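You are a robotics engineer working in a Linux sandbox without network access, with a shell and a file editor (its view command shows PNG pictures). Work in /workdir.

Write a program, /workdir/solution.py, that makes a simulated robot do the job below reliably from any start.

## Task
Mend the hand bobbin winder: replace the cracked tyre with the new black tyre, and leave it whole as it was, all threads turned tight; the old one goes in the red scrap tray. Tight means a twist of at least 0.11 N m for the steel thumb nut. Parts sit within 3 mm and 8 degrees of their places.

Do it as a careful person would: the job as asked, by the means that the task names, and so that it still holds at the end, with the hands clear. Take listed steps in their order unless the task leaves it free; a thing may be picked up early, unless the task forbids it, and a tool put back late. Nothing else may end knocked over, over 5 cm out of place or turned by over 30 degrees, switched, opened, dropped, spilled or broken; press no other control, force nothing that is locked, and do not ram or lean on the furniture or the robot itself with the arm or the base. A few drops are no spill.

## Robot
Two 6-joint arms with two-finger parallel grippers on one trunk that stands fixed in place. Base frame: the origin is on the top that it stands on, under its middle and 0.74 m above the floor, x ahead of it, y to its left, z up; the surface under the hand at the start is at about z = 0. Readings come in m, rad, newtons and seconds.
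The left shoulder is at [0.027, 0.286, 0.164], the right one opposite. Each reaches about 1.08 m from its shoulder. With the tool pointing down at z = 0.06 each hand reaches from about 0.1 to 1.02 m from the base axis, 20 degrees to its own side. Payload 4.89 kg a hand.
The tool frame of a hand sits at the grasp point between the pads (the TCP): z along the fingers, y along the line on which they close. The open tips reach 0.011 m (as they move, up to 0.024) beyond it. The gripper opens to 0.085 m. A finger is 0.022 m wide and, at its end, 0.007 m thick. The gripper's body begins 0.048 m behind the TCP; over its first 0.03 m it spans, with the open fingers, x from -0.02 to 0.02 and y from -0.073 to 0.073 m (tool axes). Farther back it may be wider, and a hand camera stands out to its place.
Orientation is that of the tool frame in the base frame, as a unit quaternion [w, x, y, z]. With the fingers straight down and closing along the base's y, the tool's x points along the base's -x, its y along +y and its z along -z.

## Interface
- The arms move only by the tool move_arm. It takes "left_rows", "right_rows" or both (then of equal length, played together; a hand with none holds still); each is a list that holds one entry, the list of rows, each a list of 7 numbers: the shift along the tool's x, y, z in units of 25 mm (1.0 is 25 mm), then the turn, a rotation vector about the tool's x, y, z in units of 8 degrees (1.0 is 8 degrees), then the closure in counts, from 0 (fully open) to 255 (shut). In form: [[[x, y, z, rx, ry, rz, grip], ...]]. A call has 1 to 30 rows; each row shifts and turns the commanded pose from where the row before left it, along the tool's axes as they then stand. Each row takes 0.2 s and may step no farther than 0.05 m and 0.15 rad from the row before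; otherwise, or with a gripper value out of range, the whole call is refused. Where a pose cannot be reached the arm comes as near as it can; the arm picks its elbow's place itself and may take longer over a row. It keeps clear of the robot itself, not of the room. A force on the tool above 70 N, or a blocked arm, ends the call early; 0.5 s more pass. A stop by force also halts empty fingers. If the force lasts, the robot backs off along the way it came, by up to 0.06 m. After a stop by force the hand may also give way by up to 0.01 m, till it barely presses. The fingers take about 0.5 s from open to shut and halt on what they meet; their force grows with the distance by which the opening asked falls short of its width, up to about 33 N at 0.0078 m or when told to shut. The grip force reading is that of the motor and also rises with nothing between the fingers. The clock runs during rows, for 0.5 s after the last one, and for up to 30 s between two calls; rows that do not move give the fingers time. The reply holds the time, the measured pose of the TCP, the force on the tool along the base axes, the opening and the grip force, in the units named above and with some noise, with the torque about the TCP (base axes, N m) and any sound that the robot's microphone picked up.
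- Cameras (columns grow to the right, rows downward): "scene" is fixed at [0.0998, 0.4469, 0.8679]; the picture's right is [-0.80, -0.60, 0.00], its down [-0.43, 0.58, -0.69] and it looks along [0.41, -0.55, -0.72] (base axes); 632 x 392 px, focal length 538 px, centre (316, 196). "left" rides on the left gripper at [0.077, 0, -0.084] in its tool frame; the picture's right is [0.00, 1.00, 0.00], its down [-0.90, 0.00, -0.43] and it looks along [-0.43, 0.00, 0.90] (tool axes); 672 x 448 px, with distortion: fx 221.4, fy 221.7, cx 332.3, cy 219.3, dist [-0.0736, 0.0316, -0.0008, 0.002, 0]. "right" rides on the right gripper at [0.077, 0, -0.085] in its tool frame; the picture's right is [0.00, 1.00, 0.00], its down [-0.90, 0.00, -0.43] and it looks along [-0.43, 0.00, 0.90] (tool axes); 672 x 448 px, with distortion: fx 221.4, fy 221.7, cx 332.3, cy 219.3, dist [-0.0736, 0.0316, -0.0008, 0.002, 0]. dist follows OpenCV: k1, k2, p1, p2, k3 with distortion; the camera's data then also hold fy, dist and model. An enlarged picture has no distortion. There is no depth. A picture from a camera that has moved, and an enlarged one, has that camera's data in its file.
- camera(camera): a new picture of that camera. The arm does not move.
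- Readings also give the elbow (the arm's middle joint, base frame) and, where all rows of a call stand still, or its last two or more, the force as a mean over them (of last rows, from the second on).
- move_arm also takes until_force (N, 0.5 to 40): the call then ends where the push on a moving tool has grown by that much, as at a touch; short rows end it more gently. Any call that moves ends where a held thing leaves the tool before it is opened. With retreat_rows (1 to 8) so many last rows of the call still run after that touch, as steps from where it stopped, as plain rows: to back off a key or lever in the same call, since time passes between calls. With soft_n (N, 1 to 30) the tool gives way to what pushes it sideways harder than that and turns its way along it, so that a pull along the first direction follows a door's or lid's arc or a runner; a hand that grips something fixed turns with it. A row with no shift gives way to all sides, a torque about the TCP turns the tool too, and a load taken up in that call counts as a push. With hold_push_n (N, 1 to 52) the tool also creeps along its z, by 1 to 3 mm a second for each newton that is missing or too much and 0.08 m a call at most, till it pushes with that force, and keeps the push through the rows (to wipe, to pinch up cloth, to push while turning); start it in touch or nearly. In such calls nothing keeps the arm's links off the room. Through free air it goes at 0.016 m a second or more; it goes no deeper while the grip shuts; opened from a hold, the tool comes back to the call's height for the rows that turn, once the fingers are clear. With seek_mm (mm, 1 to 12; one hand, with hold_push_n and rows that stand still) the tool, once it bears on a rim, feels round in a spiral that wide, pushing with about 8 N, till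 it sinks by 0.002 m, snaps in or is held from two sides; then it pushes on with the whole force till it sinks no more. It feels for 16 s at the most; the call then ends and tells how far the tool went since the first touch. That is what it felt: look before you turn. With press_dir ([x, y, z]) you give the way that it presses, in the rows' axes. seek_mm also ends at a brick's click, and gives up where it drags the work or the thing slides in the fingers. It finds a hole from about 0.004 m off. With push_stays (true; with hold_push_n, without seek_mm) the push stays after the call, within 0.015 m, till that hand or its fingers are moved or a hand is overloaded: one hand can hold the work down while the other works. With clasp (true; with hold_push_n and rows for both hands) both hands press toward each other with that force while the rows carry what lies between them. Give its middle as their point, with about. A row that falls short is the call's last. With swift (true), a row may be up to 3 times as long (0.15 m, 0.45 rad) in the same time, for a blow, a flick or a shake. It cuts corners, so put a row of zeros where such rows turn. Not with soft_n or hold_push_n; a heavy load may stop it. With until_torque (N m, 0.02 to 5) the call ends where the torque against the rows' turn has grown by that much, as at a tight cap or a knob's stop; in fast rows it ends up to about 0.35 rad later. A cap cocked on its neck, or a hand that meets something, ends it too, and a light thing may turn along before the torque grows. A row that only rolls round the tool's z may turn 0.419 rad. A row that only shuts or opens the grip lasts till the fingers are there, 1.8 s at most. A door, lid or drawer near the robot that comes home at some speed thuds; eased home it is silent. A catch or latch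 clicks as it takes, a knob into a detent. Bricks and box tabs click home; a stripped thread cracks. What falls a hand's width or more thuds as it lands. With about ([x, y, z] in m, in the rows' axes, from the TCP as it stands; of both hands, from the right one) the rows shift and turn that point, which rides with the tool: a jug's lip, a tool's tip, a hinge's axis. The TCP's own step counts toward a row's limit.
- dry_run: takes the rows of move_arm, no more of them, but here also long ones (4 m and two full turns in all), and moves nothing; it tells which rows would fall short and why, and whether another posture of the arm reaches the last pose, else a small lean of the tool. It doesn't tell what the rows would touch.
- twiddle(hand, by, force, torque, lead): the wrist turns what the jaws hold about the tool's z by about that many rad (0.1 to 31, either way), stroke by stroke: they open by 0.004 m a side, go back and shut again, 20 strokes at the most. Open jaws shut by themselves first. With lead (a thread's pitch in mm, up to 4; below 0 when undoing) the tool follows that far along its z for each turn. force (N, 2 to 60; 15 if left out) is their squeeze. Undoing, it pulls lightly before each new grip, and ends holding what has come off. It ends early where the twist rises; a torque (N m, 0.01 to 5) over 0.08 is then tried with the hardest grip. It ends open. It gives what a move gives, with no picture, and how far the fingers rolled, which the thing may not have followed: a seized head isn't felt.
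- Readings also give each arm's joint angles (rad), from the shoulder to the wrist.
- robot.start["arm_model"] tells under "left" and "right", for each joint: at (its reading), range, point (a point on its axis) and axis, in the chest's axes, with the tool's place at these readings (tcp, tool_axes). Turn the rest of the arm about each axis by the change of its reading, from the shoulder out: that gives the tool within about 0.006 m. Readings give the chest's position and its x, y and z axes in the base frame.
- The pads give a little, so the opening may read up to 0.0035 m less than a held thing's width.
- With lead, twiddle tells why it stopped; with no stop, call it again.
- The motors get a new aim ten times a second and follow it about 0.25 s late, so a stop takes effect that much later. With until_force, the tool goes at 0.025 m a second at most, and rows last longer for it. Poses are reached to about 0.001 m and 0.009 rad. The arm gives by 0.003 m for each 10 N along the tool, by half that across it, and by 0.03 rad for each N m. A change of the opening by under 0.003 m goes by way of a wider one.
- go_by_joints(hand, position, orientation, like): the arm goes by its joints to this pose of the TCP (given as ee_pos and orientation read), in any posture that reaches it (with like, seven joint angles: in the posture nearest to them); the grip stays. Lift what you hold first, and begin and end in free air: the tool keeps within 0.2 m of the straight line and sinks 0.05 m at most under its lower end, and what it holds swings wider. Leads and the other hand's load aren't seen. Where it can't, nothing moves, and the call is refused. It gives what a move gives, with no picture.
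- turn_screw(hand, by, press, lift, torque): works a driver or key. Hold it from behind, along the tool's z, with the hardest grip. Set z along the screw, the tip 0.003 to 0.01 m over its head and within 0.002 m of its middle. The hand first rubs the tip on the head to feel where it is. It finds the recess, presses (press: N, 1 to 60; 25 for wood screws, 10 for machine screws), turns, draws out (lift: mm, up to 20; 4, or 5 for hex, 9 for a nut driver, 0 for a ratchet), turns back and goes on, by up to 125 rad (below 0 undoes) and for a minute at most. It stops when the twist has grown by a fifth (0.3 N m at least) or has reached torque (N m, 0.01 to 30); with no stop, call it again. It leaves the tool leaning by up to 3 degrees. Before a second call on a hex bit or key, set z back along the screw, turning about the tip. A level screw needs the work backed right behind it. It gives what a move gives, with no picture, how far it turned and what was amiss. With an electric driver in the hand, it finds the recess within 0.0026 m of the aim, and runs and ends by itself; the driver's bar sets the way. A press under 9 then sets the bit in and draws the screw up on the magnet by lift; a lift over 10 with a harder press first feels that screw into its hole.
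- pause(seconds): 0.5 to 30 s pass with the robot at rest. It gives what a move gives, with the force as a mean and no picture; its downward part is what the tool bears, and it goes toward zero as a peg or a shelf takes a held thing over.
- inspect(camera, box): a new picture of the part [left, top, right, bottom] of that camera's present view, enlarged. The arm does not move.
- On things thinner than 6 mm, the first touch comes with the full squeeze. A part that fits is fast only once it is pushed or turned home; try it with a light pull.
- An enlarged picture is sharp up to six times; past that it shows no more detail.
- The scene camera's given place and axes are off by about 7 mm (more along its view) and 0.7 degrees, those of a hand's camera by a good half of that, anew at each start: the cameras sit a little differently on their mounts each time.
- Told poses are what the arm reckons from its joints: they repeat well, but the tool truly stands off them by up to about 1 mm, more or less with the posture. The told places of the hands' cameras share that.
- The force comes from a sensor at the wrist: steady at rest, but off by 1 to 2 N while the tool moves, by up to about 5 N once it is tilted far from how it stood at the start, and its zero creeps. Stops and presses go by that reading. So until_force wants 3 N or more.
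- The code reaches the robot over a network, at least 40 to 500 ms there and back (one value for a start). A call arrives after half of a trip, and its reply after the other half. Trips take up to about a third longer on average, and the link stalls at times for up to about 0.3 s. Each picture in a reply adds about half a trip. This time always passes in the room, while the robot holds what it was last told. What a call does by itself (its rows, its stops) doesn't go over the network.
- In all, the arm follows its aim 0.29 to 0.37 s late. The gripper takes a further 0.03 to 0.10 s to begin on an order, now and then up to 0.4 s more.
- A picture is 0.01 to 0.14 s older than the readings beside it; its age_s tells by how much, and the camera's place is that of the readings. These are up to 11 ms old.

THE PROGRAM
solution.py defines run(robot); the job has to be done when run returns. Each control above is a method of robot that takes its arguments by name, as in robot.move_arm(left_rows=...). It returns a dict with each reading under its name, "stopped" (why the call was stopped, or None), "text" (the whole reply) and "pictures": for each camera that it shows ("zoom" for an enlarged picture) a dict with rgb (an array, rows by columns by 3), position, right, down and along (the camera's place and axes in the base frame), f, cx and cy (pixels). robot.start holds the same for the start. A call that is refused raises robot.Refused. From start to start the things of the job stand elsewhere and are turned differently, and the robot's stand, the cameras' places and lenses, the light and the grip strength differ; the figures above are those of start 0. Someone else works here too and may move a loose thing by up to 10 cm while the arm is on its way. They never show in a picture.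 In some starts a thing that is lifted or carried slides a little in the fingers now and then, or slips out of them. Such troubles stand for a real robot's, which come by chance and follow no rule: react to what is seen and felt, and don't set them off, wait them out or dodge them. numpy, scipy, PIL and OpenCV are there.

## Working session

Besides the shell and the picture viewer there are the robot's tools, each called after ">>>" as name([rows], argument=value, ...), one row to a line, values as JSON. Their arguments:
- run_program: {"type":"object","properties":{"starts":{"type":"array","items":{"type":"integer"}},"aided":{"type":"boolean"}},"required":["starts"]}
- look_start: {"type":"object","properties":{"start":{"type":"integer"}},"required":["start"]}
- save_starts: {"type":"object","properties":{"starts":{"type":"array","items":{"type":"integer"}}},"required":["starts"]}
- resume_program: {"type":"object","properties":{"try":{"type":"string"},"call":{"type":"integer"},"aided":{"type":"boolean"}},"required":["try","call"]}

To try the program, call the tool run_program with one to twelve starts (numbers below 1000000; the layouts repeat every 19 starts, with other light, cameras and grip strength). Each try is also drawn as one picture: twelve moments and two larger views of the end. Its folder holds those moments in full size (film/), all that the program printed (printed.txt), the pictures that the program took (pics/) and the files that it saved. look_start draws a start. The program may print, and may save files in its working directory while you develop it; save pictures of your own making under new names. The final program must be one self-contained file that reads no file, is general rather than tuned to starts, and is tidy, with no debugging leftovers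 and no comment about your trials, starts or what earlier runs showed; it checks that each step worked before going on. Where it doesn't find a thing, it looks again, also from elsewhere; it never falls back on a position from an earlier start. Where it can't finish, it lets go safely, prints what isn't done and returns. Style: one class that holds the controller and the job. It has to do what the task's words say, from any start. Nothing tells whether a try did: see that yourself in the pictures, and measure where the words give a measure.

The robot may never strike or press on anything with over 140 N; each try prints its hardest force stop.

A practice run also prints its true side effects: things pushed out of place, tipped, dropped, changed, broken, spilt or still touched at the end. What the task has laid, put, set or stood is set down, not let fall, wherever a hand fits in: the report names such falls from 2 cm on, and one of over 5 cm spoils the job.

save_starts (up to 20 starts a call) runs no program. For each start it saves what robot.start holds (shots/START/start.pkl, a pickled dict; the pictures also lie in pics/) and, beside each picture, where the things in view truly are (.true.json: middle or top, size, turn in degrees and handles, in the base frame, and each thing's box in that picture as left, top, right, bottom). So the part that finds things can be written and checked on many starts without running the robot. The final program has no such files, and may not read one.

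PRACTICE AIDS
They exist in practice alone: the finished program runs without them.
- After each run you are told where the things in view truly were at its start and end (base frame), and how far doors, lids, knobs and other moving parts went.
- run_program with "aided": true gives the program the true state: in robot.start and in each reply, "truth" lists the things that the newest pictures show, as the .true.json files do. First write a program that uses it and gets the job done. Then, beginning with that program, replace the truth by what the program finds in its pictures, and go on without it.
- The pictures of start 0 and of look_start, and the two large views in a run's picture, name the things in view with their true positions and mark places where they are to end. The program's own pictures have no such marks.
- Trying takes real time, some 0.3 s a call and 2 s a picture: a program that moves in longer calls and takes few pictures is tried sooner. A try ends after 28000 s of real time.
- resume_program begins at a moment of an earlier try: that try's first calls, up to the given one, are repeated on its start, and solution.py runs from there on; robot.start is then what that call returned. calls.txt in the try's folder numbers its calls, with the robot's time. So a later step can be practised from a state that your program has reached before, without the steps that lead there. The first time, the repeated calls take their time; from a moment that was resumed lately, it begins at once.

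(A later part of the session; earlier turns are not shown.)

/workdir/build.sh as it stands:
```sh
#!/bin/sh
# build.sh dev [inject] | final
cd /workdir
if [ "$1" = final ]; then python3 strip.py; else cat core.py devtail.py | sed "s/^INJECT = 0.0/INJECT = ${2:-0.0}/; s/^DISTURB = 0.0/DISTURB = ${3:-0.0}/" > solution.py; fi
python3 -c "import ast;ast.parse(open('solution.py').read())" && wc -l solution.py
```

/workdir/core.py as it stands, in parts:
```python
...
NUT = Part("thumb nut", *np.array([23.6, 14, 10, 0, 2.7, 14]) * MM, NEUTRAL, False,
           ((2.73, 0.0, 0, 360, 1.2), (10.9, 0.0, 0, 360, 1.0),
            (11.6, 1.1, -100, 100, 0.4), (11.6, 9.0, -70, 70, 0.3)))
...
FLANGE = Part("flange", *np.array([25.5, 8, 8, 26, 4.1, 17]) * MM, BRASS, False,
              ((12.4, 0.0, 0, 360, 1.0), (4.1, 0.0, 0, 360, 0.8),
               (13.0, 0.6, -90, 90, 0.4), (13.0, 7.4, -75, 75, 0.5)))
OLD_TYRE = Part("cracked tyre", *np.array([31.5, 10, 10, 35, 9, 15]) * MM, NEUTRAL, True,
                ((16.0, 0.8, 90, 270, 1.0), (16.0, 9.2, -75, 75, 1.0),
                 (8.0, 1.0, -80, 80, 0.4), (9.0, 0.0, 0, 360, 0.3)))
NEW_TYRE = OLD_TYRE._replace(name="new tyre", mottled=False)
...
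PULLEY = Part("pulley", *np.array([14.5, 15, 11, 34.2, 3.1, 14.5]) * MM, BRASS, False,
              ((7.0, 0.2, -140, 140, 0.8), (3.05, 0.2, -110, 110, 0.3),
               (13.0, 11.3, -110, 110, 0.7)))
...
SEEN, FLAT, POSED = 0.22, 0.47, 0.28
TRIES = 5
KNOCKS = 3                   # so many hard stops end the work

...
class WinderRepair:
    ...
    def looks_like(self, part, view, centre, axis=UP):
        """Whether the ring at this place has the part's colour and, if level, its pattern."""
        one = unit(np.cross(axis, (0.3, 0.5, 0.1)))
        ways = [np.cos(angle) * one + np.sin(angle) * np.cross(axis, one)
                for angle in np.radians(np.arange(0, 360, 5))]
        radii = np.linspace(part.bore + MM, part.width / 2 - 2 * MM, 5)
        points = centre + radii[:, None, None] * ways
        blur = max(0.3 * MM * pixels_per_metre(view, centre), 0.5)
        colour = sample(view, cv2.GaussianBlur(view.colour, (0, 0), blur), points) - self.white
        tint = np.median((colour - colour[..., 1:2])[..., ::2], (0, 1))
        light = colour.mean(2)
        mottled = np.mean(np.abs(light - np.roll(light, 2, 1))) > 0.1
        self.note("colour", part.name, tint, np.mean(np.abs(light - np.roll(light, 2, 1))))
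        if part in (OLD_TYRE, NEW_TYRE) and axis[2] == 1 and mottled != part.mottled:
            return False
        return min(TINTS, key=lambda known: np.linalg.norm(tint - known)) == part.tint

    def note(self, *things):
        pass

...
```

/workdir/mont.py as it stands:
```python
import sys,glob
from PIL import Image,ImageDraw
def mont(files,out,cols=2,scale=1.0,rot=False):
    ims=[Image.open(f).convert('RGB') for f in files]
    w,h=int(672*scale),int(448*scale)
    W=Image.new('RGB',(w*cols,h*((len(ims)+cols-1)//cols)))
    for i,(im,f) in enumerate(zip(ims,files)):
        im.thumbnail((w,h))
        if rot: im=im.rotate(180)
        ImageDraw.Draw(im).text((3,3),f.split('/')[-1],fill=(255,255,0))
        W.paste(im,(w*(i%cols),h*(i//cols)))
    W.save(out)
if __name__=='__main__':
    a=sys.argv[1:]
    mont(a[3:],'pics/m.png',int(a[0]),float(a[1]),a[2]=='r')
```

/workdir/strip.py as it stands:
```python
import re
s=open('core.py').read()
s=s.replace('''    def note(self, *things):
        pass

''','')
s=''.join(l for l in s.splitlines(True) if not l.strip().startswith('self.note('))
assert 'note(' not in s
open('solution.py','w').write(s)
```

```bash
cd /workdir; cat > tidy3.py <<'EOF'
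s=open('core.py').read()
def rep(a,b):
    global s
    assert s.count(a)==1,(s.count(a),a)
    s=s.replace(a,b)
rep('''        if part in (OLD_TYRE, NEW_TYRE) and axis[2] == 1 and mottled != part.mottled:
            return False
''','''        if part in (OLD_TYRE, NEW_TYRE) and axis[2] == 1 and mottled != part.mottled:
            return False
        if part in (NUT, FLANGE, PULLEY) and np.median(colour[..., 1]) + self.white[1] > GLARE:
            return True
''')
rep('''TRIES = 5
''','''GLARE = np.log(250 + 12)     # a view's green from which shining metal shows no colour
TRIES = 5
''')
open('core.py','w').write(s)
EOF
python3 tidy3.py; ./build.sh dev 0.0 0.0; grep -n "GLARE" -B2 -A2 core.py
```

```text
1310 solution.py
96-# Least edge support: of a thing that is there, of one that surely lies flat, of a fitted pose.
97-SEEN, FLAT, POSED = 0.22, 0.47, 0.28
98:GLARE = np.log(250 + 12)     # a view's green from which shining metal shows no colour
99-TRIES = 5
100-KNOCKS = 3                   # so many hard stops end the work
--
564-        if part in (OLD_TYRE, NEW_TYRE) and axis[2] == 1 and mottled != part.mottled:
565-            return False
566:        if part in (NUT, FLANGE, PULLEY) and np.median(colour[..., 1]) + self.white[1] > GLARE:
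567-            return True
568-        return min(TINTS, key=lambda known: np.linalg.norm(tint - known)) == part.tint
```

>>> run_program(starts=[120], aided=true)

```text
start 120: the program ran to its end; ended at 761 s after 265 calls; force stops 0; side effects: none; picture: runs/030_start120/film.png
truly, at the start (base frame, m): drive wheel middle [0.273, 0.03, 0.054], turned -90.0 degrees; black tyre middle [0.221, -0.2, 0.014], turned -56.0 degrees; brass flange middle [0.273, -0.036, 0.05], turned -90.0 degrees; teal bobbin middle [0.273, -0.036, 0.059], turned -90.0 degrees; axle cap middle [0.273, 0.03, 0.058], turned -90.0 degrees; steel thumb nut middle [0.273, -0.036, 0.073], turned -90.0 degrees; cracked tyre middle [0.273, -0.037, 0.04], turned -90.0 degrees; scrap top [0.293, 0.24, 0.013], turned -90.0 degrees; hand winder leaflet middle [0.541, 0.0, 0.133], turned -90.0 degrees; red scrap tray middle [0.293, 0.24, 0.02], turned -90.0 degrees; hand winder base middle [0.273, 0.0, 0.043], turned -90.0 degrees; cream project board middle [0.273, 0.0, 0.005], turned -90.0 degrees; yellow baby t-shirt middle [0.326, 0.504, 0.032], its own corners (two of the hem, then the upper outer ends) [[0.379, 0.538, 0.002], [0.343, 0.513, 0.002], [0.251, 0.553, 0.006], [0.372, 0.414, 0.001]], the middle of its top edge [0.25, 0.456, 0.008], 24% lying open
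truly, at the end (base frame, m): drive wheel middle [0.273, 0.029, 0.054], turned -90.0 degrees; black tyre middle [0.273, -0.037, 0.04], turned -59.0 degrees; brass flange middle [0.272, -0.037, 0.05], turned -17.0 degrees; teal bobbin middle [0.272, -0.037, 0.059], turned -92.0 degrees; axle cap middle [0.273, 0.029, 0.058], turned -90.0 degrees; steel thumb nut middle [0.272, -0.037, 0.073], turned -77.0 degrees; cracked tyre middle [0.294, 0.24, 0.018], turned -92.0 degrees; scrap top [0.293, 0.24, 0.013], turned -90.0 degrees; hand winder base middle [0.272, -0.001, 0.043], turned -90.0 degrees; cream project board middle [0.273, 0.0, 0.005], turned -90.0 degrees; hand winder leaflet middle [0.541, 0.0, 0.133], turned -90.0 degrees; red scrap tray middle [0.293, 0.24, 0.02], turned -90.0 degrees
The winder is mended.
undoing twist [0.16, 0.14, 0.1, 0.12, 0.13, 0.1, 0.12, 0.07, 0.08]
```

```bash
cd /workdir; grep -n "flange" runs/030_start120/log.txt | grep -v "  #" | cut -c1-170 | head -30; grep "STOP" runs/030_start120/log.txt | grep -v "STOP stopped in row [0-9]* (right hand): touch" | cut -c1-230; ./build.sh final; awk 'length>100' solution.py; diff sol_final_a.py solution.py
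```

```text
50:65s spindle [pulley cracked tyre flange bobbin] [0.2736, -0.0372, 0.0803] 0.192 0.000
51:65s spindle [pulley cracked tyre flange bobbin thumb nut] [0.2735, -0.0372, 0.0803] 0.398 0.000
52:65s spindle [pulley cracked tyre flange bobbin thumb nut] [0.2736, -0.0386, 0.0803] 0.362 2.500
53:65s spindle [pulley cracked tyre flange bobbin thumb nut] [0.2737, -0.0402, 0.0803] 0.385 5.000
85:288s spindle [pulley cracked tyre flange] [0.273, -0.0379, 0.0803] 0.330 0.000
86:288s spindle [pulley cracked tyre flange bobbin] [0.273, -0.0379, 0.0803] 0.461 0.000
110:313s spindle [pulley cracked tyre flange] [0.2732, -0.0377, 0.0803] 0.479 0.000
114:319s round flange [0.0949, 0.1372, -0.4003] 0.026 0.000
119:322s bearing flange [0.2932, -0.2177, 0.0178] [0.0, 0.0, 1.0] 1.661 0.000 0.000 0.000 0.000
123:331s set down flange [0.0996, 0.3828, -0.447]
127:334s part flange [0.2939, -0.2175, 0.0178] 0.735
128:334s colour flange [0.035999998450279236, -0.5767999887466431] 0.019
187:406s bearing flange [0.2939, -0.2175, 0.0178] [0.0, 0.0, 1.0] 1.661 0.000 0.000 0.000 0.000
191:411s part flange [0.2941, -0.2172, 0.0178] 0.686
192:411s colour flange [-0.05660000070929527, -0.13619999587535858] 0.008
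196:418s round flange [0.1677, -0.0553, -0.1283] 0.026 0.003
200:421s bearing flange [0.2941, -0.2172, 0.0178] [0.0, 0.0, 1.0] 0.441 0.000 0.000 0.002 0.000
204:425s part flange [0.2657, -0.2285, 0.0178] 0.097
207:427s bearing flange [0.2941, -0.2172, 0.0983] [0.0, 0.0, 1.0] -0.607 0.000 0.000 0.008 0.004
211:430s bearing flange [0.2941, -0.2172, 0.0983] [0.0, 0.0, 1.0] 1.139 0.000 0.000 0.005 0.004
215:434s bearing flange [0.2941, -0.2172, 0.0983] [0.0, 0.0, 1.0] 2.710 0.000 0.000 0.004 0.002
218:438s colour flange [-0.014999999664723873, -0.05640000104904175] 0.016
219:438s colour flange [-0.017400000244379044, -0.05209999904036522] 0.014
220:438s colour flange [-0.015399999916553497, -0.06340000033378601] 0.024
221:438s lie flange [0.3181, -0.2273, 0.0106] [0.92, 0.01, 0.38] 0.000 0.068 0
227:450s sightings flange [[0.550 [0.308, -0.274, 0.018]] [0.540 [0.275, 0.028, 0.051]] [0.460 [0.308, -0.275, 0.018]] [0.400 [0.334, -0.169, 0.018]]]
229:450s bearing flange [0.3079, -0.274, 0.0178] [0.0, 0.0, 1.0] 0.396 0.000 0.000 0.002 0.000
233:458s part flange [0.3074, -0.2736, 0.0178] 0.568
234:458s colour flange [0.18950000405311584, -0.8367999792098999] 0.014
238:466s round flange [0.5372, -0.5115, -0.2043] 0.026 -0.000
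  #49 twiddle t=270.2 n= p=[0.2723, -0.0369, 0.1033] j7=-2.581 F=[-0.3, 0.2, 0.0] Tz=0.0 gap=0.024 STOP it has come off its thread and is still held rolled -9.425
  #229 twiddle t=709.2 n= p=[0.2723, -0.0372, 0.0943] j7=1.405 F=[0.4, 0.5, 0.0] Tz=0.0 gap=0.036 STOP the twist at the wrist rose to the torque asked for rolled 2.339
1202 solution.py
97a98
> GLARE = np.log(250 + 12)     # a view's green from which shining metal shows no colour
563a565,566
>         if part in (NUT, FLANGE, PULLEY) and np.median(colour[..., 1]) + self.white[1] > GLARE:
>             return True
```

```bash
cd /workdir; cp core.py core_v8.py; cp solution.py sol_final_b.py; md5sum solution.py; grep -c "INJECT\|note(\|_Spy\|truth" solution.py
```

```text
285151b0e5d6087b33823b51fe367159  solution.py
0
```

>>> run_program(starts=[129,130,131,132,133,134,135,136,137,138], aided=false)

```text
start 129: the program ran to its end; ended at 674 s after 211 calls; force stops 0; side effects: none; picture: runs/031_start129/film.png
truly, at the start (base frame, m): drive wheel middle [0.323, 0.03, 0.054], turned -90.0 degrees; black tyre middle [0.246, -0.224, 0.014], turned 99.0 degrees; brass flange middle [0.323, -0.036, 0.05], turned -90.0 degrees; teal bobbin middle [0.323, -0.036, 0.059], turned -90.0 degrees; axle cap middle [0.323, 0.03, 0.058], turned -90.0 degrees; steel thumb nut middle [0.323, -0.036, 0.073], turned -90.0 degrees; cracked tyre middle [0.323, -0.037, 0.04], turned -90.0 degrees; scrap top [0.343, 0.24, 0.013], turned -90.0 degrees; hand winder leaflet middle [0.6, -0.036, 0.133], turned -90.0 degrees; red scrap tray middle [0.343, 0.24, 0.02], turned -90.0 degrees; yellow baby t-shirt middle [0.376, 0.504, 0.032], its own corners (two of the hem, then the upper outer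 ends) [[0.429, 0.538, 0.002], [0.393, 0.513, 0.002], [0.301, 0.553, 0.006], [0.422, 0.414, 0.001]], the middle of its top edge [0.3, 0.456, 0.008], 24% lying open; pink baby t-shirt middle [0.377, -0.497, 0.033], its own corners (two of the hem, then the upper outer ends) [[0.411, -0.473, 0.007], [0.427, -0.539, 0.002], [0.413, -0.559, 0.001], [0.309, -0.442, 0.001]], the middle of its top edge [0.397, -0.535, 0.041], 21% lying open; hand winder base middle [0.323, 0.0, 0.043], turned -90.0 degrees
truly, at the end (base frame, m): drive wheel middle [0.322, 0.029, 0.054], turned -91.0 degrees; black tyre middle [0.322, -0.037, 0.04], turned 102.0 degrees; brass flange middle [0.321, -0.037, 0.05], turned -90.0 degrees; teal bobbin middle [0.322, -0.037, 0.059], turned -91.0 degrees; axle cap middle [0.322, 0.029, 0.058], turned -91.0 degrees; steel thumb nut middle [0.321, -0.038, 0.073], turned -89.0 degrees; cracked tyre middle [0.342, 0.238, 0.018], turned -94.0 degrees; scrap top [0.343, 0.24, 0.013], turned -90.0 degrees; hand winder base middle [0.322, -0.001, 0.043], turned -91.0 degrees; cream project board middle [0.323, 0.0, 0.005], turned -90.0 degrees; hand winder leaflet middle [0.6, -0.036, 0.133], turned -90.0 degrees; red scrap tray middle [0.343, 0.24, 0.02], turned -90.0 degrees
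The winder is mended.

start 130: the program ran to its end; ended at 665 s after 212 calls; force stops 0; side effects: none; picture: runs/031_start130/film.png
truly, at the start (base frame, m): drive wheel middle [0.323, 0.08, 0.054], turned -90.0 degrees; black tyre middle [0.265, -0.23, 0.014], turned -17.0 degrees; brass flange middle [0.323, 0.014, 0.05], turned -90.0 degrees; teal bobbin middle [0.323, 0.014, 0.059], turned -90.0 degrees; axle cap middle [0.323, 0.08, 0.058], turned -90.0 degrees; steel thumb nut middle [0.323, 0.014, 0.073], turned -90.0 degrees; cracked tyre middle [0.323, 0.013, 0.04], turned -90.0 degrees; scrap top [0.343, 0.29, 0.013], turned -90.0 degrees; hand winder leaflet middle [0.596, 0.025, 0.133], turned -90.0 degrees; red scrap tray middle [0.343, 0.29, 0.02], turned -90.0 degrees; yellow baby t-shirt middle [0.376, 0.554, 0.032], its own corners (two of the hem, then the upper outer ends) [[0.429, 0.588, 0.002], [0.393, 0.563, 0.002], [0.301, 0.603, 0.006], [0.422, 0.464, 0.001]], the middle of its top edge [0.3, 0.506, 0.008], 24% lying open; hand winder base middle [0.323, 0.05, 0.043], turned -90.0 degrees; cream project board middle [0.323, 0.05, 0.005], turned -90.0 degrees
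truly, at the end (base frame, m): drive wheel middle [0.322, 0.079, 0.054], turned -90.0 degrees; black tyre middle [0.322, 0.013, 0.04], turned -71.0 degrees; brass flange middle [0.321, 0.013, 0.05], turned -90.0 degrees; teal bobbin middle [0.321, 0.012, 0.059], turned -90.0 degrees; axle cap middle [0.322, 0.079, 0.058], turned -91.0 degrees; steel thumb nut middle [0.321, 0.013, 0.073], turned -90.0 degrees; cracked tyre middle [0.342, 0.289, 0.018], turned -93.0 degrees; scrap top [0.343, 0.29, 0.013], turned -90.0 degrees; hand winder base middle [0.322, 0.049, 0.043], turned -91.0 degrees; cream project board middle [0.323, 0.05, 0.005], turned -90.0 degrees; hand winder leaflet middle [0.596, 0.025, 0.133], turned -90.0 degrees; red scrap tray middle [0.343, 0.29, 0.02], turned -90.0 degrees
The winder is mended.

start 131: the program ran to its end; ended at 802 s after 280 calls; force stops 0; side effects: none; picture: runs/031_start131/film.png
truly, at the start (base frame, m): drive wheel middle [0.323, -0.07, 0.054], turned -90.0 degrees; black tyre middle [0.283, -0.371, 0.014], turned -40.0 degrees; brass flange middle [0.323, -0.136, 0.05], turned -90.0 degrees; teal bobbin middle [0.323, -0.136, 0.059], turned -90.0 degrees; axle cap middle [0.323, -0.07, 0.058], turned -90.0 degrees; steel thumb nut middle [0.323, -0.136, 0.073], turned -90.0 degrees; cracked tyre middle [0.323, -0.136, 0.04], turned -90.0 degrees; scrap top [0.343, 0.14, 0.013], turned -90.0 degrees; hand winder leaflet middle [0.591, -0.1, 0.133], turned -90.0 degrees; hand winder base middle [0.323, -0.1, 0.043], turned -90.0 degrees; red scrap tray middle [0.343, 0.14, 0.02], turned -90.0 degrees; cream project board middle [0.323, -0.1, 0.005], turned -90.0 degrees; pink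 baby t-shirt middle [0.377, -0.596, 0.033], its own corners (two of the hem, then the upper outer ends) [[0.412, -0.573, 0.007], [0.428, -0.638, 0.002], [0.413, -0.659, 0.001], [0.309, -0.542, 0.001]], the middle of its top edge [0.397, -0.634, 0.041], 21% lying open
truly, at the end (base frame, m): drive wheel middle [0.322, -0.071, 0.054], turned -91.0 degrees; black tyre middle [0.32, -0.138, 0.04], turned -38.0 degrees; brass flange middle [0.32, -0.138, 0.05], turned -18.0 degrees; teal bobbin middle [0.32, -0.138, 0.059], turned -99.0 degrees; axle cap middle [0.322, -0.071, 0.058], turned -91.0 degrees; steel thumb nut middle [0.32, -0.138, 0.073], turned -90.0 degrees; cracked tyre middle [0.342, 0.139, 0.018], turned -89.0 degrees; scrap top [0.343, 0.14, 0.013], turned -90.0 degrees; hand winder base middle [0.321, -0.101, 0.043], turned -91.0 degrees; cream project board middle [0.323, -0.1, 0.005], turned -90.0 degrees; hand winder leaflet middle [0.591, -0.1, 0.133], turned -90.0 degrees; red scrap tray middle [0.343, 0.14, 0.02], turned -90.0 degrees
The winder is mended.

start 132: the program ran to its end; ended at 707 s after 239 calls; force stops 0; side effects: none; picture: runs/031_start132/film.png
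truly, at the start (base frame, m): drive wheel middle [0.323, -0.02, 0.054], turned -90.0 degrees; black tyre middle [0.385, -0.225, 0.014], turned -11.0 degrees; brass flange middle [0.323, -0.086, 0.05], turned -90.0 degrees; teal bobbin middle [0.323, -0.086, 0.059], turned -90.0 degrees; axle cap middle [0.323, -0.02, 0.058], turned -90.0 degrees; steel thumb nut middle [0.323, -0.086, 0.073], turned -90.0 degrees; cracked tyre middle [0.323, -0.087, 0.04], turned -90.0 degrees; scrap top [0.343, 0.19, 0.013], turned -90.0 degrees; hand winder leaflet middle [0.598, -0.067, 0.133], turned -91.0 degrees; pink baby t-shirt middle [0.377, -0.547, 0.033], its own corners (two of the hem, then the upper outer ends) [[0.411, -0.523, 0.007], [0.427, -0.589, 0.002], [0.413, -0.609, 0.001], [0.309, -0.492, 0.001]], the middle of its top edge [0.397, -0.585, 0.041], 21% lying open; red scrap tray middle [0.343, 0.19, 0.02], turned -90.0 degrees; yellow baby t-shirt middle [0.376, 0.454, 0.032], its own corners (two of the hem, then the upper outer ends) [[0.429, 0.488, 0.002], [0.393, 0.463, 0.002], [0.301, 0.503, 0.006], [0.422, 0.364, 0.001]], the middle of its top edge [0.3, 0.406, 0.008], 24% lying open; hand winder base middle [0.323, -0.05, 0.043], turned -90.0 degrees
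truly, at the end (base frame, m): drive wheel middle [0.322, -0.021, 0.054], turned -91.0 degrees; black tyre middle [0.321, -0.088, 0.04], turned 66.0 degrees; brass flange middle [0.321, -0.088, 0.05], turned -91.0 degrees; teal bobbin middle [0.321, -0.088, 0.059], turned -92.0 degrees; axle cap middle [0.322, -0.021, 0.058], turned -91.0 degrees; steel thumb nut middle [0.321, -0.088, 0.073], turned -90.0 degrees; cracked tyre middle [0.342, 0.19, 0.018], turned -87.0 degrees; scrap top [0.343, 0.19, 0.013], turned -90.0 degrees; hand winder base middle [0.322, -0.051, 0.043], turned -91.0 degrees; cream project board middle [0.323, -0.05, 0.005], turned -90.0 degrees; hand winder leaflet middle [0.598, -0.067, 0.133], turned -91.0 degrees; red scrap tray middle [0.343, 0.19, 0.02], turned -90.0 degrees
The winder is mended.

start 133: the program ran to its end; ended at 708 s after 213 calls; force stops 0; side effects: none; picture: runs/031_start133/film.png
truly, at the start (base frame, m): drive wheel middle [0.373, 0.03, 0.054], turned -90.0 degrees; black tyre middle [0.356, -0.264, 0.014], turned -54.0 degrees; brass flange middle [0.373, -0.036, 0.05], turned -90.0 degrees; teal bobbin middle [0.373, -0.036, 0.059], turned -90.0 degrees; axle cap middle [0.373, 0.03, 0.058], turned -90.0 degrees; steel thumb nut middle [0.373, -0.036, 0.073], turned -90.0 degrees; cracked tyre middle [0.373, -0.036, 0.04], turned -90.0 degrees; scrap top [0.393, 0.24, 0.013], turned -90.0 degrees; pink baby t-shirt middle [0.427, -0.496, 0.033], its own corners (two of the hem, then the upper outer ends) [[0.462, -0.473, 0.007], [0.477, -0.538, 0.002], [0.463, -0.559, 0.001], [0.359, -0.442, 0.001]], the middle of its top edge [0.447, -0.534, 0.041], 21% lying open;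 red scrap tray middle [0.393, 0.24, 0.02], turned -90.0 degrees; hand winder leaflet middle [0.641, 0.0, 0.133], turned -90.0 degrees; yellow baby t-shirt middle [0.426, 0.505, 0.032], its own corners (two of the hem, then the upper outer ends) [[0.478, 0.538, 0.002], [0.443, 0.513, 0.002], [0.35, 0.553, 0.006], [0.471, 0.414, 0.001]], the middle of its top edge [0.35, 0.456, 0.008], 24% lying open
truly, at the end (base frame, m): drive wheel middle [0.372, 0.029, 0.054], turned -90.0 degrees; black tyre middle [0.372, -0.037, 0.04], turned -64.0 degrees; brass flange middle [0.371, -0.037, 0.05], turned -90.0 degrees; teal bobbin middle [0.372, -0.037, 0.059], turned -90.0 degrees; axle cap middle [0.372, 0.029, 0.058], turned -90.0 degrees; steel thumb nut middle [0.371, -0.037, 0.073], turned -87.0 degrees; cracked tyre middle [0.392, 0.24, 0.018], turned -88.0 degrees; scrap top [0.393, 0.24, 0.013], turned -90.0 degrees; hand winder base middle [0.372, -0.001, 0.043], turned -91.0 degrees; cream project board middle [0.373, 0.0, 0.005], turned -90.0 degrees; hand winder leaflet middle [0.641, 0.0, 0.133], turned -90.0 degrees; red scrap tray middle [0.393, 0.24, 0.02], turned -90.0 degrees
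The winder is mended.

start 134: the program ran to its end; ended at 681 s after 212 calls; force stops 0; side effects: none; picture: runs/031_start134/film.png
truly, at the start (base frame, m): drive wheel middle [0.323, 0.08, 0.054], turned -90.0 degrees; black tyre middle [0.238, -0.21, 0.014], turned 125.0 degrees; brass flange middle [0.323, 0.014, 0.05], turned -90.0 degrees; teal bobbin middle [0.323, 0.014, 0.059], turned -90.0 degrees; axle cap middle [0.323, 0.08, 0.058], turned -90.0 degrees; steel thumb nut middle [0.323, 0.014, 0.073], turned -90.0 degrees; cracked tyre middle [0.323, 0.013, 0.04], turned -90.0 degrees; scrap top [0.343, 0.29, 0.013], turned -90.0 degrees; hand winder leaflet middle [0.591, 0.05, 0.133], turned -90.0 degrees; pink baby t-shirt middle [0.377, -0.447, 0.033], its own corners (two of the hem, then the upper outer ends) [[0.411, -0.423, 0.007], [0.427, -0.489, 0.002], [0.413, -0.509, 0.001], [0.309, -0.392, 0.001]], the middle of its top edge [0.397, -0.485, 0.041], 21% lying open; red scrap tray middle [0.343, 0.29, 0.02], turned -90.0 degrees; hand winder base middle [0.323, 0.05, 0.043], turned -90.0 degrees; yellow baby t-shirt middle [0.376, 0.554, 0.032], its own corners (two of the hem, then the upper outer ends) [[0.429, 0.588, 0.002], [0.393, 0.563, 0.002], [0.301, 0.603, 0.006], [0.422, 0.464, 0.001]], the middle of its top edge [0.3, 0.506, 0.008], 24% lying open; cream project board middle [0.323, 0.05, 0.005], turned -90.0 degrees
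truly, at the end (base frame, m): drive wheel middle [0.322, 0.079, 0.054], turned -91.0 degrees; black tyre middle [0.322, 0.012, 0.04], turned 123.0 degrees; brass flange middle [0.321, 0.012, 0.05], turned -91.0 degrees; teal bobbin middle [0.321, 0.012, 0.059], turned -91.0 degrees; axle cap middle [0.322, 0.079, 0.058], turned -91.0 degrees; steel thumb nut middle [0.321, 0.012, 0.073], turned -81.0 degrees; cracked tyre middle [0.341, 0.291, 0.018], turned -92.0 degrees; scrap top [0.343, 0.29, 0.013], turned -90.0 degrees; hand winder base middle [0.322, 0.049, 0.043], turned -91.0 degrees; cream project board middle [0.323, 0.05, 0.005], turned -90.0 degrees; hand winder leaflet middle [0.591, 0.05, 0.133], turned -90.0 degrees; red scrap tray middle [0.343, 0.29, 0.02], turned -90.0 degrees
The winder is mended.

start 135: the program ran to its end; ended at 766 s after 260 calls; force stops 0; side effects: none; picture: runs/031_start135/film.png
truly, at the start (base frame, m): drive wheel middle [0.323, 0.13, 0.054], turned -90.0 degrees; black tyre middle [0.277, -0.038, 0.014], turned -34.0 degrees; brass flange middle [0.323, 0.064, 0.05], turned -90.0 degrees; teal bobbin middle [0.323, 0.064, 0.059], turned -90.0 degrees; axle cap middle [0.323, 0.13, 0.058], turned -90.0 degrees; steel thumb nut middle [0.323, 0.064, 0.073], turned -90.0 degrees; cracked tyre middle [0.323, 0.063, 0.04], turned -90.0 degrees; scrap top [0.343, 0.34, 0.013], turned -90.0 degrees; yellow baby t-shirt middle [0.376, 0.604, 0.032], its own corners (two of the hem, then the upper outer ends) [[0.429, 0.638, 0.002], [0.393, 0.613, 0.002], [0.301, 0.653, 0.006], [0.422, 0.514, 0.001]], the middle of its top edge [0.3, 0.556, 0.008], 24% lying open; hand winder leaflet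 middle [0.591, 0.1, 0.133], turned -90.0 degrees; red scrap tray middle [0.343, 0.34, 0.02], turned -90.0 degrees; hand winder base middle [0.323, 0.1, 0.043], turned -90.0 degrees; cream project board middle [0.323, 0.1, 0.005], turned -90.0 degrees
truly, at the end (base frame, m): drive wheel middle [0.322, 0.129, 0.054], turned -91.0 degrees; black tyre middle [0.322, 0.063, 0.04], turned -37.0 degrees; brass flange middle [0.322, 0.063, 0.05], turned -90.0 degrees; teal bobbin middle [0.322, 0.062, 0.059], turned -14.0 degrees; axle cap middle [0.322, 0.129, 0.058], turned -91.0 degrees; steel thumb nut middle [0.322, 0.062, 0.073], turned -106.0 degrees; cracked tyre middle [0.343, 0.339, 0.018], turned -91.0 degrees; scrap top [0.343, 0.34, 0.013], turned -90.0 degrees; hand winder base middle [0.322, 0.099, 0.043], turned -91.0 degrees; cream project board middle [0.323, 0.1, 0.005], turned -90.0 degrees; hand winder leaflet middle [0.591, 0.1, 0.133], turned -90.0 degrees; red scrap tray middle [0.343, 0.34, 0.02], turned -90.0 degrees
The winder is mended.

start 136: the program ran to its end; ended at 706 s after 212 calls; force stops 0; side effects: none; picture: runs/031_start136/film.png
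truly, at the start (base frame, m): drive wheel middle [0.373, -0.07, 0.054], turned -90.0 degrees; black tyre middle [0.27, -0.102, 0.014], turned 64.0 degrees; brass flange middle [0.373, -0.136, 0.05], turned -90.0 degrees; teal bobbin middle [0.373, -0.136, 0.059], turned -90.0 degrees; axle cap middle [0.373, -0.07, 0.058], turned -90.0 degrees; steel thumb nut middle [0.373, -0.136, 0.073], turned -90.0 degrees; cracked tyre middle [0.373, -0.136, 0.04], turned -90.0 degrees; scrap top [0.393, 0.14, 0.013], turned -90.0 degrees; hand winder leaflet middle [0.641, -0.1, 0.133], turned -90.0 degrees; red scrap tray middle [0.393, 0.14, 0.02], turned -90.0 degrees; hand winder base middle [0.373, -0.1, 0.043], turned -90.0 degrees; cream project board middle [0.373, -0.1, 0.005], turned -90.0 degrees; yellow baby t-shirt middle [0.426, 0.405, 0.032], its own corners (two of the hem, then the upper outer ends) [[0.478, 0.438, 0.002], [0.443, 0.413, 0.002], [0.35, 0.453, 0.006], [0.471, 0.314, 0.001]], the middle of its top edge [0.35, 0.356, 0.008], 24% lying open; pink baby t-shirt middle [0.427, -0.596, 0.033], its own corners (two of the hem, then the upper outer ends) [[0.462, -0.573, 0.007], [0.478, -0.638, 0.002], [0.463, -0.659, 0.001], [0.359, -0.542, 0.001]], the middle of its top edge [0.447, -0.634, 0.041], 21% lying open
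truly, at the end (base frame, m): drive wheel middle [0.372, -0.071, 0.054], turned -91.0 degrees; black tyre middle [0.371, -0.138, 0.04], turned 12.0 degrees; brass flange middle [0.371, -0.137, 0.05], turned -91.0 degrees; teal bobbin middle [0.371, -0.137, 0.059], turned -91.0 degrees; axle cap middle [0.372, -0.071, 0.058], turned -91.0 degrees; steel thumb nut middle [0.371, -0.137, 0.073], turned -100.0 degrees; cracked tyre middle [0.392, 0.139, 0.018], turned -93.0 degrees; scrap top [0.393, 0.14, 0.013], turned -90.0 degrees; hand winder base middle [0.372, -0.101, 0.043], turned -91.0 degrees; cream project board middle [0.373, -0.1, 0.005], turned -90.0 degrees; hand winder leaflet middle [0.641, -0.1, 0.133], turned -90.0 degrees; red scrap tray middle [0.393, 0.14, 0.02], turned -90.0 degrees
The winder is mended.

start 137: the program ran to its end; ended at 667 s after 211 calls; force stops 0; side effects: none; picture: runs/031_start137/film.png
truly, at the start (base frame, m): drive wheel middle [0.323, -0.02, 0.054], turned -90.0 degrees; black tyre middle [0.365, -0.3, 0.014], turned 158.0 degrees; brass flange middle [0.323, -0.086, 0.05], turned -90.0 degrees; teal bobbin middle [0.323, -0.086, 0.059], turned -90.0 degrees; axle cap middle [0.323, -0.02, 0.058], turned -90.0 degrees; steel thumb nut middle [0.323, -0.086, 0.073], turned -90.0 degrees; cracked tyre middle [0.323, -0.087, 0.04], turned -90.0 degrees; scrap top [0.343, 0.19, 0.013], turned -90.0 degrees; hand winder leaflet middle [0.594, -0.052, 0.133], turned -90.0 degrees; red scrap tray middle [0.343, 0.19, 0.02], turned -90.0 degrees; pink baby t-shirt middle [0.377, -0.547, 0.033], its own corners (two of the hem, then the upper outer ends) [[0.411, -0.523, 0.007], [0.427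, -0.589, 0.002], [0.413, -0.609, 0.001], [0.309, -0.492, 0.001]], the middle of its top edge [0.397, -0.585, 0.041], 21% lying open; hand winder base middle [0.323, -0.05, 0.043], turned -90.0 degrees; cream project board middle [0.323, -0.05, 0.005], turned -90.0 degrees
truly, at the end (base frame, m): drive wheel middle [0.322, -0.022, 0.054], turned -91.0 degrees; black tyre middle [0.321, -0.088, 0.04], turned 160.0 degrees; brass flange middle [0.321, -0.088, 0.05], turned -92.0 degrees; teal bobbin middle [0.321, -0.088, 0.059], turned -90.0 degrees; axle cap middle [0.322, -0.022, 0.058], turned -91.0 degrees; steel thumb nut middle [0.32, -0.088, 0.073], turned -85.0 degrees; cracked tyre middle [0.343, 0.189, 0.018], turned -86.0 degrees; scrap top [0.343, 0.19, 0.013], turned -90.0 degrees; hand winder base middle [0.321, -0.052, 0.043], turned -91.0 degrees; cream project board middle [0.323, -0.05, 0.005], turned -90.0 degrees; hand winder leaflet middle [0.594, -0.052, 0.133], turned -90.0 degrees; red scrap tray middle [0.343, 0.19, 0.02], turned -90.0 degrees
The winder is mended.

start 138: the program ran to its end; ended at 708 s after 212 calls; force stops 0; side effects: none; picture: runs/031_start138/film.png
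truly, at the start (base frame, m): drive wheel middle [0.223, 0.03, 0.054], turned -90.0 degrees; black tyre middle [0.246, -0.126, 0.014], turned -88.0 degrees; brass flange middle [0.223, -0.036, 0.05], turned -90.0 degrees; teal bobbin middle [0.223, -0.036, 0.059], turned -90.0 degrees; axle cap middle [0.223, 0.03, 0.058], turned -90.0 degrees; steel thumb nut middle [0.223, -0.036, 0.073], turned -90.0 degrees; cracked tyre middle [0.223, -0.037, 0.04], turned -90.0 degrees; scrap top [0.243, 0.24, 0.013], turned -90.0 degrees; hand winder leaflet middle [0.491, 0.0, 0.133], turned -90.0 degrees; red scrap tray middle [0.243, 0.24, 0.02], turned -90.0 degrees; yellow baby t-shirt middle [0.276, 0.504, 0.032], its own corners (two of the hem, then the upper outer ends) [[0.329, 0.538, 0.002], [0.293, 0.513, 0.002], [0.201, 0.553, 0.006], [0.322, 0.414, 0.001]], the middle of its top edge [0.2, 0.456, 0.008], 24% lying open
truly, at the end (base frame, m): drive wheel middle [0.222, 0.029, 0.054], turned -91.0 degrees; black tyre middle [0.221, -0.037, 0.04], turned -92.0 degrees; brass flange middle [0.221, -0.037, 0.05], turned -89.0 degrees; teal bobbin middle [0.221, -0.038, 0.059], turned -90.0 degrees; axle cap middle [0.222, 0.029, 0.058], turned -91.0 degrees; steel thumb nut middle [0.22, -0.038, 0.073], turned -105.0 degrees; cracked tyre middle [0.242, 0.24, 0.018], turned -86.0 degrees; scrap top [0.243, 0.24, 0.013], turned -90.0 degrees; hand winder base middle [0.221, -0.001, 0.043], turned -91.0 degrees; cream project board middle [0.223, 0.0, 0.005], turned -90.0 degrees; hand winder leaflet middle [0.491, 0.0, 0.133], turned -90.0 degrees; red scrap tray middle [0.243, 0.24, 0.02], turned -90.0 degrees
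The winder is mended.
```

```bash
cd /workdir; for s in 129 130 131 132 133 134 135 136 137 138; do echo "== $s: twiddles $(grep -c twiddle runs/031_start$s/calls.txt); inspect $(grep -c inspect runs/031_start$s/calls.txt); moves $(grep -c move_arm runs/031_start$s/calls.txt)"; done; for s in 131 132 135; do python3 mont.py 9 0.24 n $(ls runs/031_start$s/pics/*zoom.png | tail -n +11); cp pics/m.png pics/m$s.png; done; md5sum solution.py sol_final_b.py
```

```text
== 129: twiddles 6; inspect 35; moves 155
== 130: twiddles 6; inspect 35; moves 156
== 131: twiddles 6; inspect 47; moves 188
== 132: twiddles 6; inspect 43; moves 170
== 133: twiddles 6; inspect 35; moves 157
== 134: twiddles 6; inspect 35; moves 156
== 135: twiddles 6; inspect 46; moves 185
== 136: twiddles 6; inspect 35; moves 156
== 137: twiddles 6; inspect 35; moves 155
== 138: twiddles 7; inspect 35; moves 155
285151b0e5d6087b33823b51fe367159  solution.py
285151b0e5d6087b33823b51fe367159  sol_final_b.py
```

View /workdir/pics/m131.png

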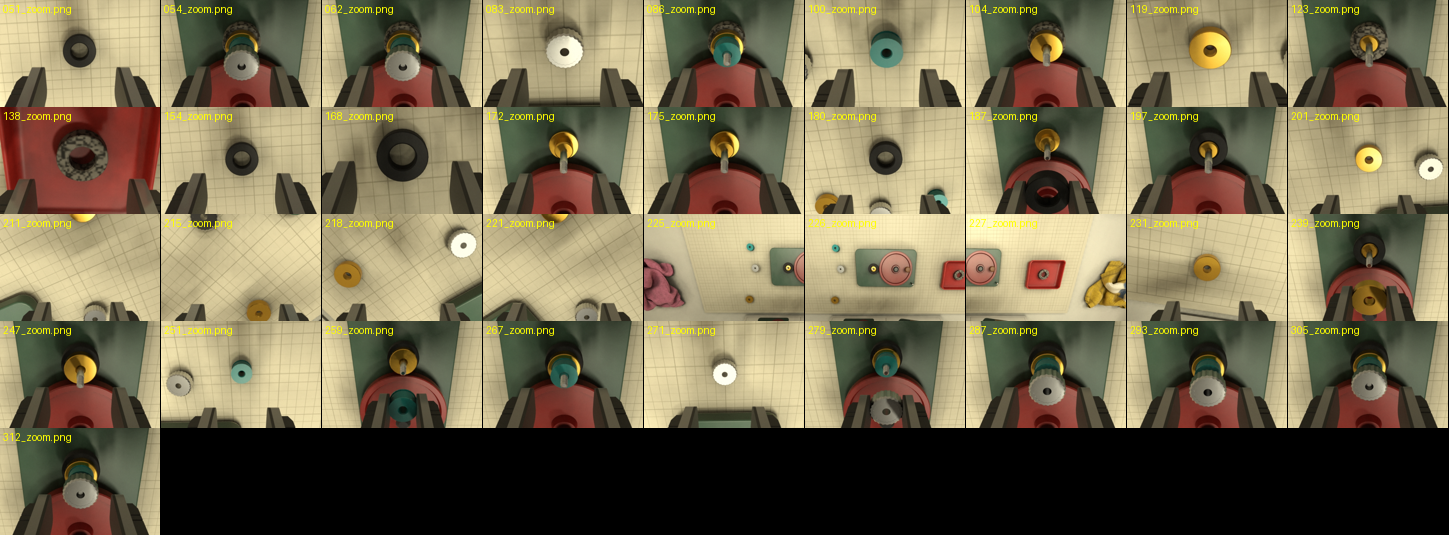

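View /workdir/pics/m132.png

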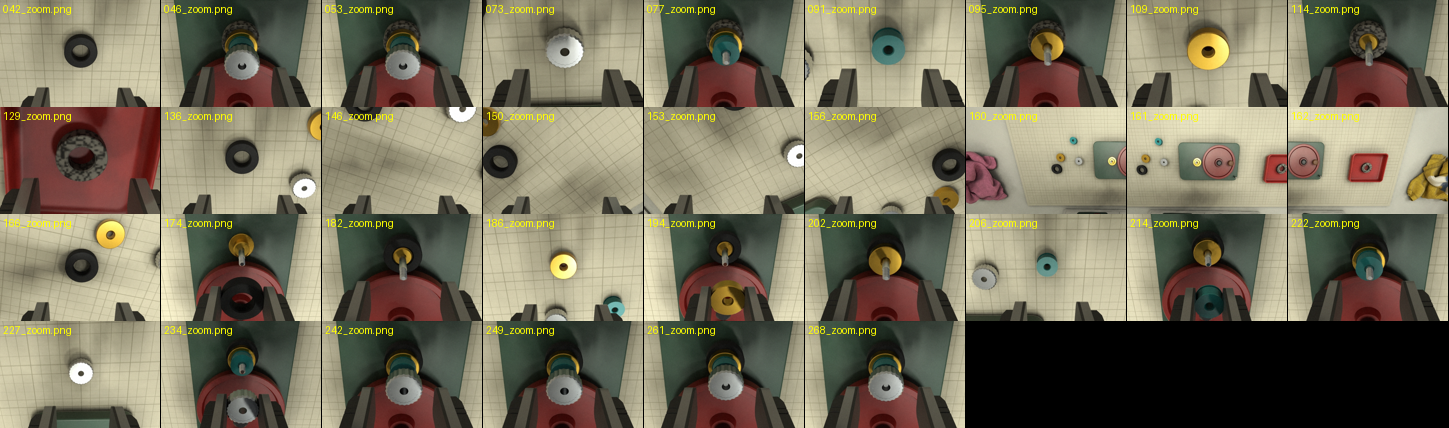

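View /workdir/pics/m135.png

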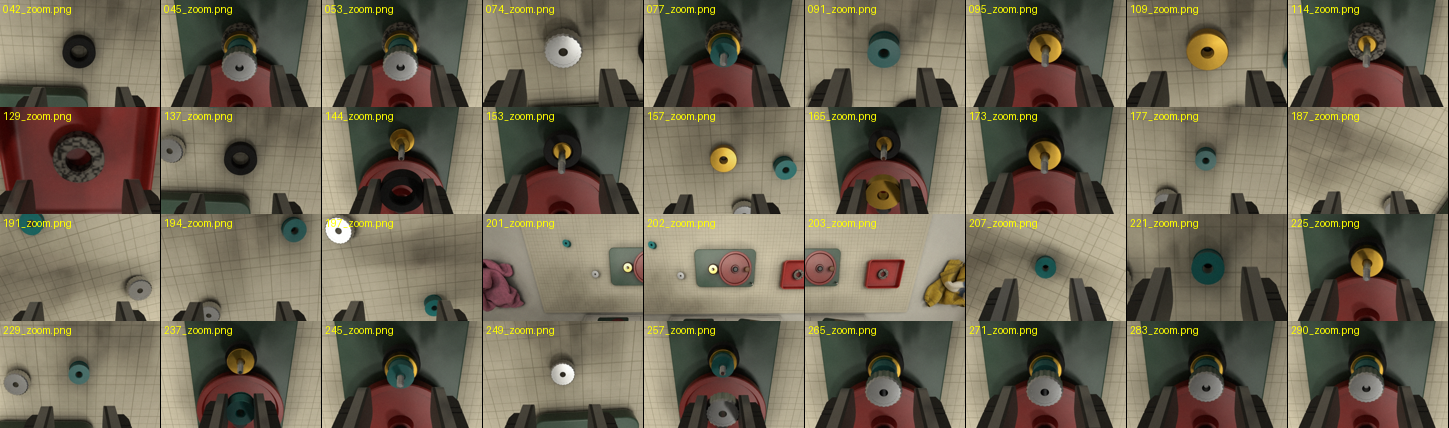

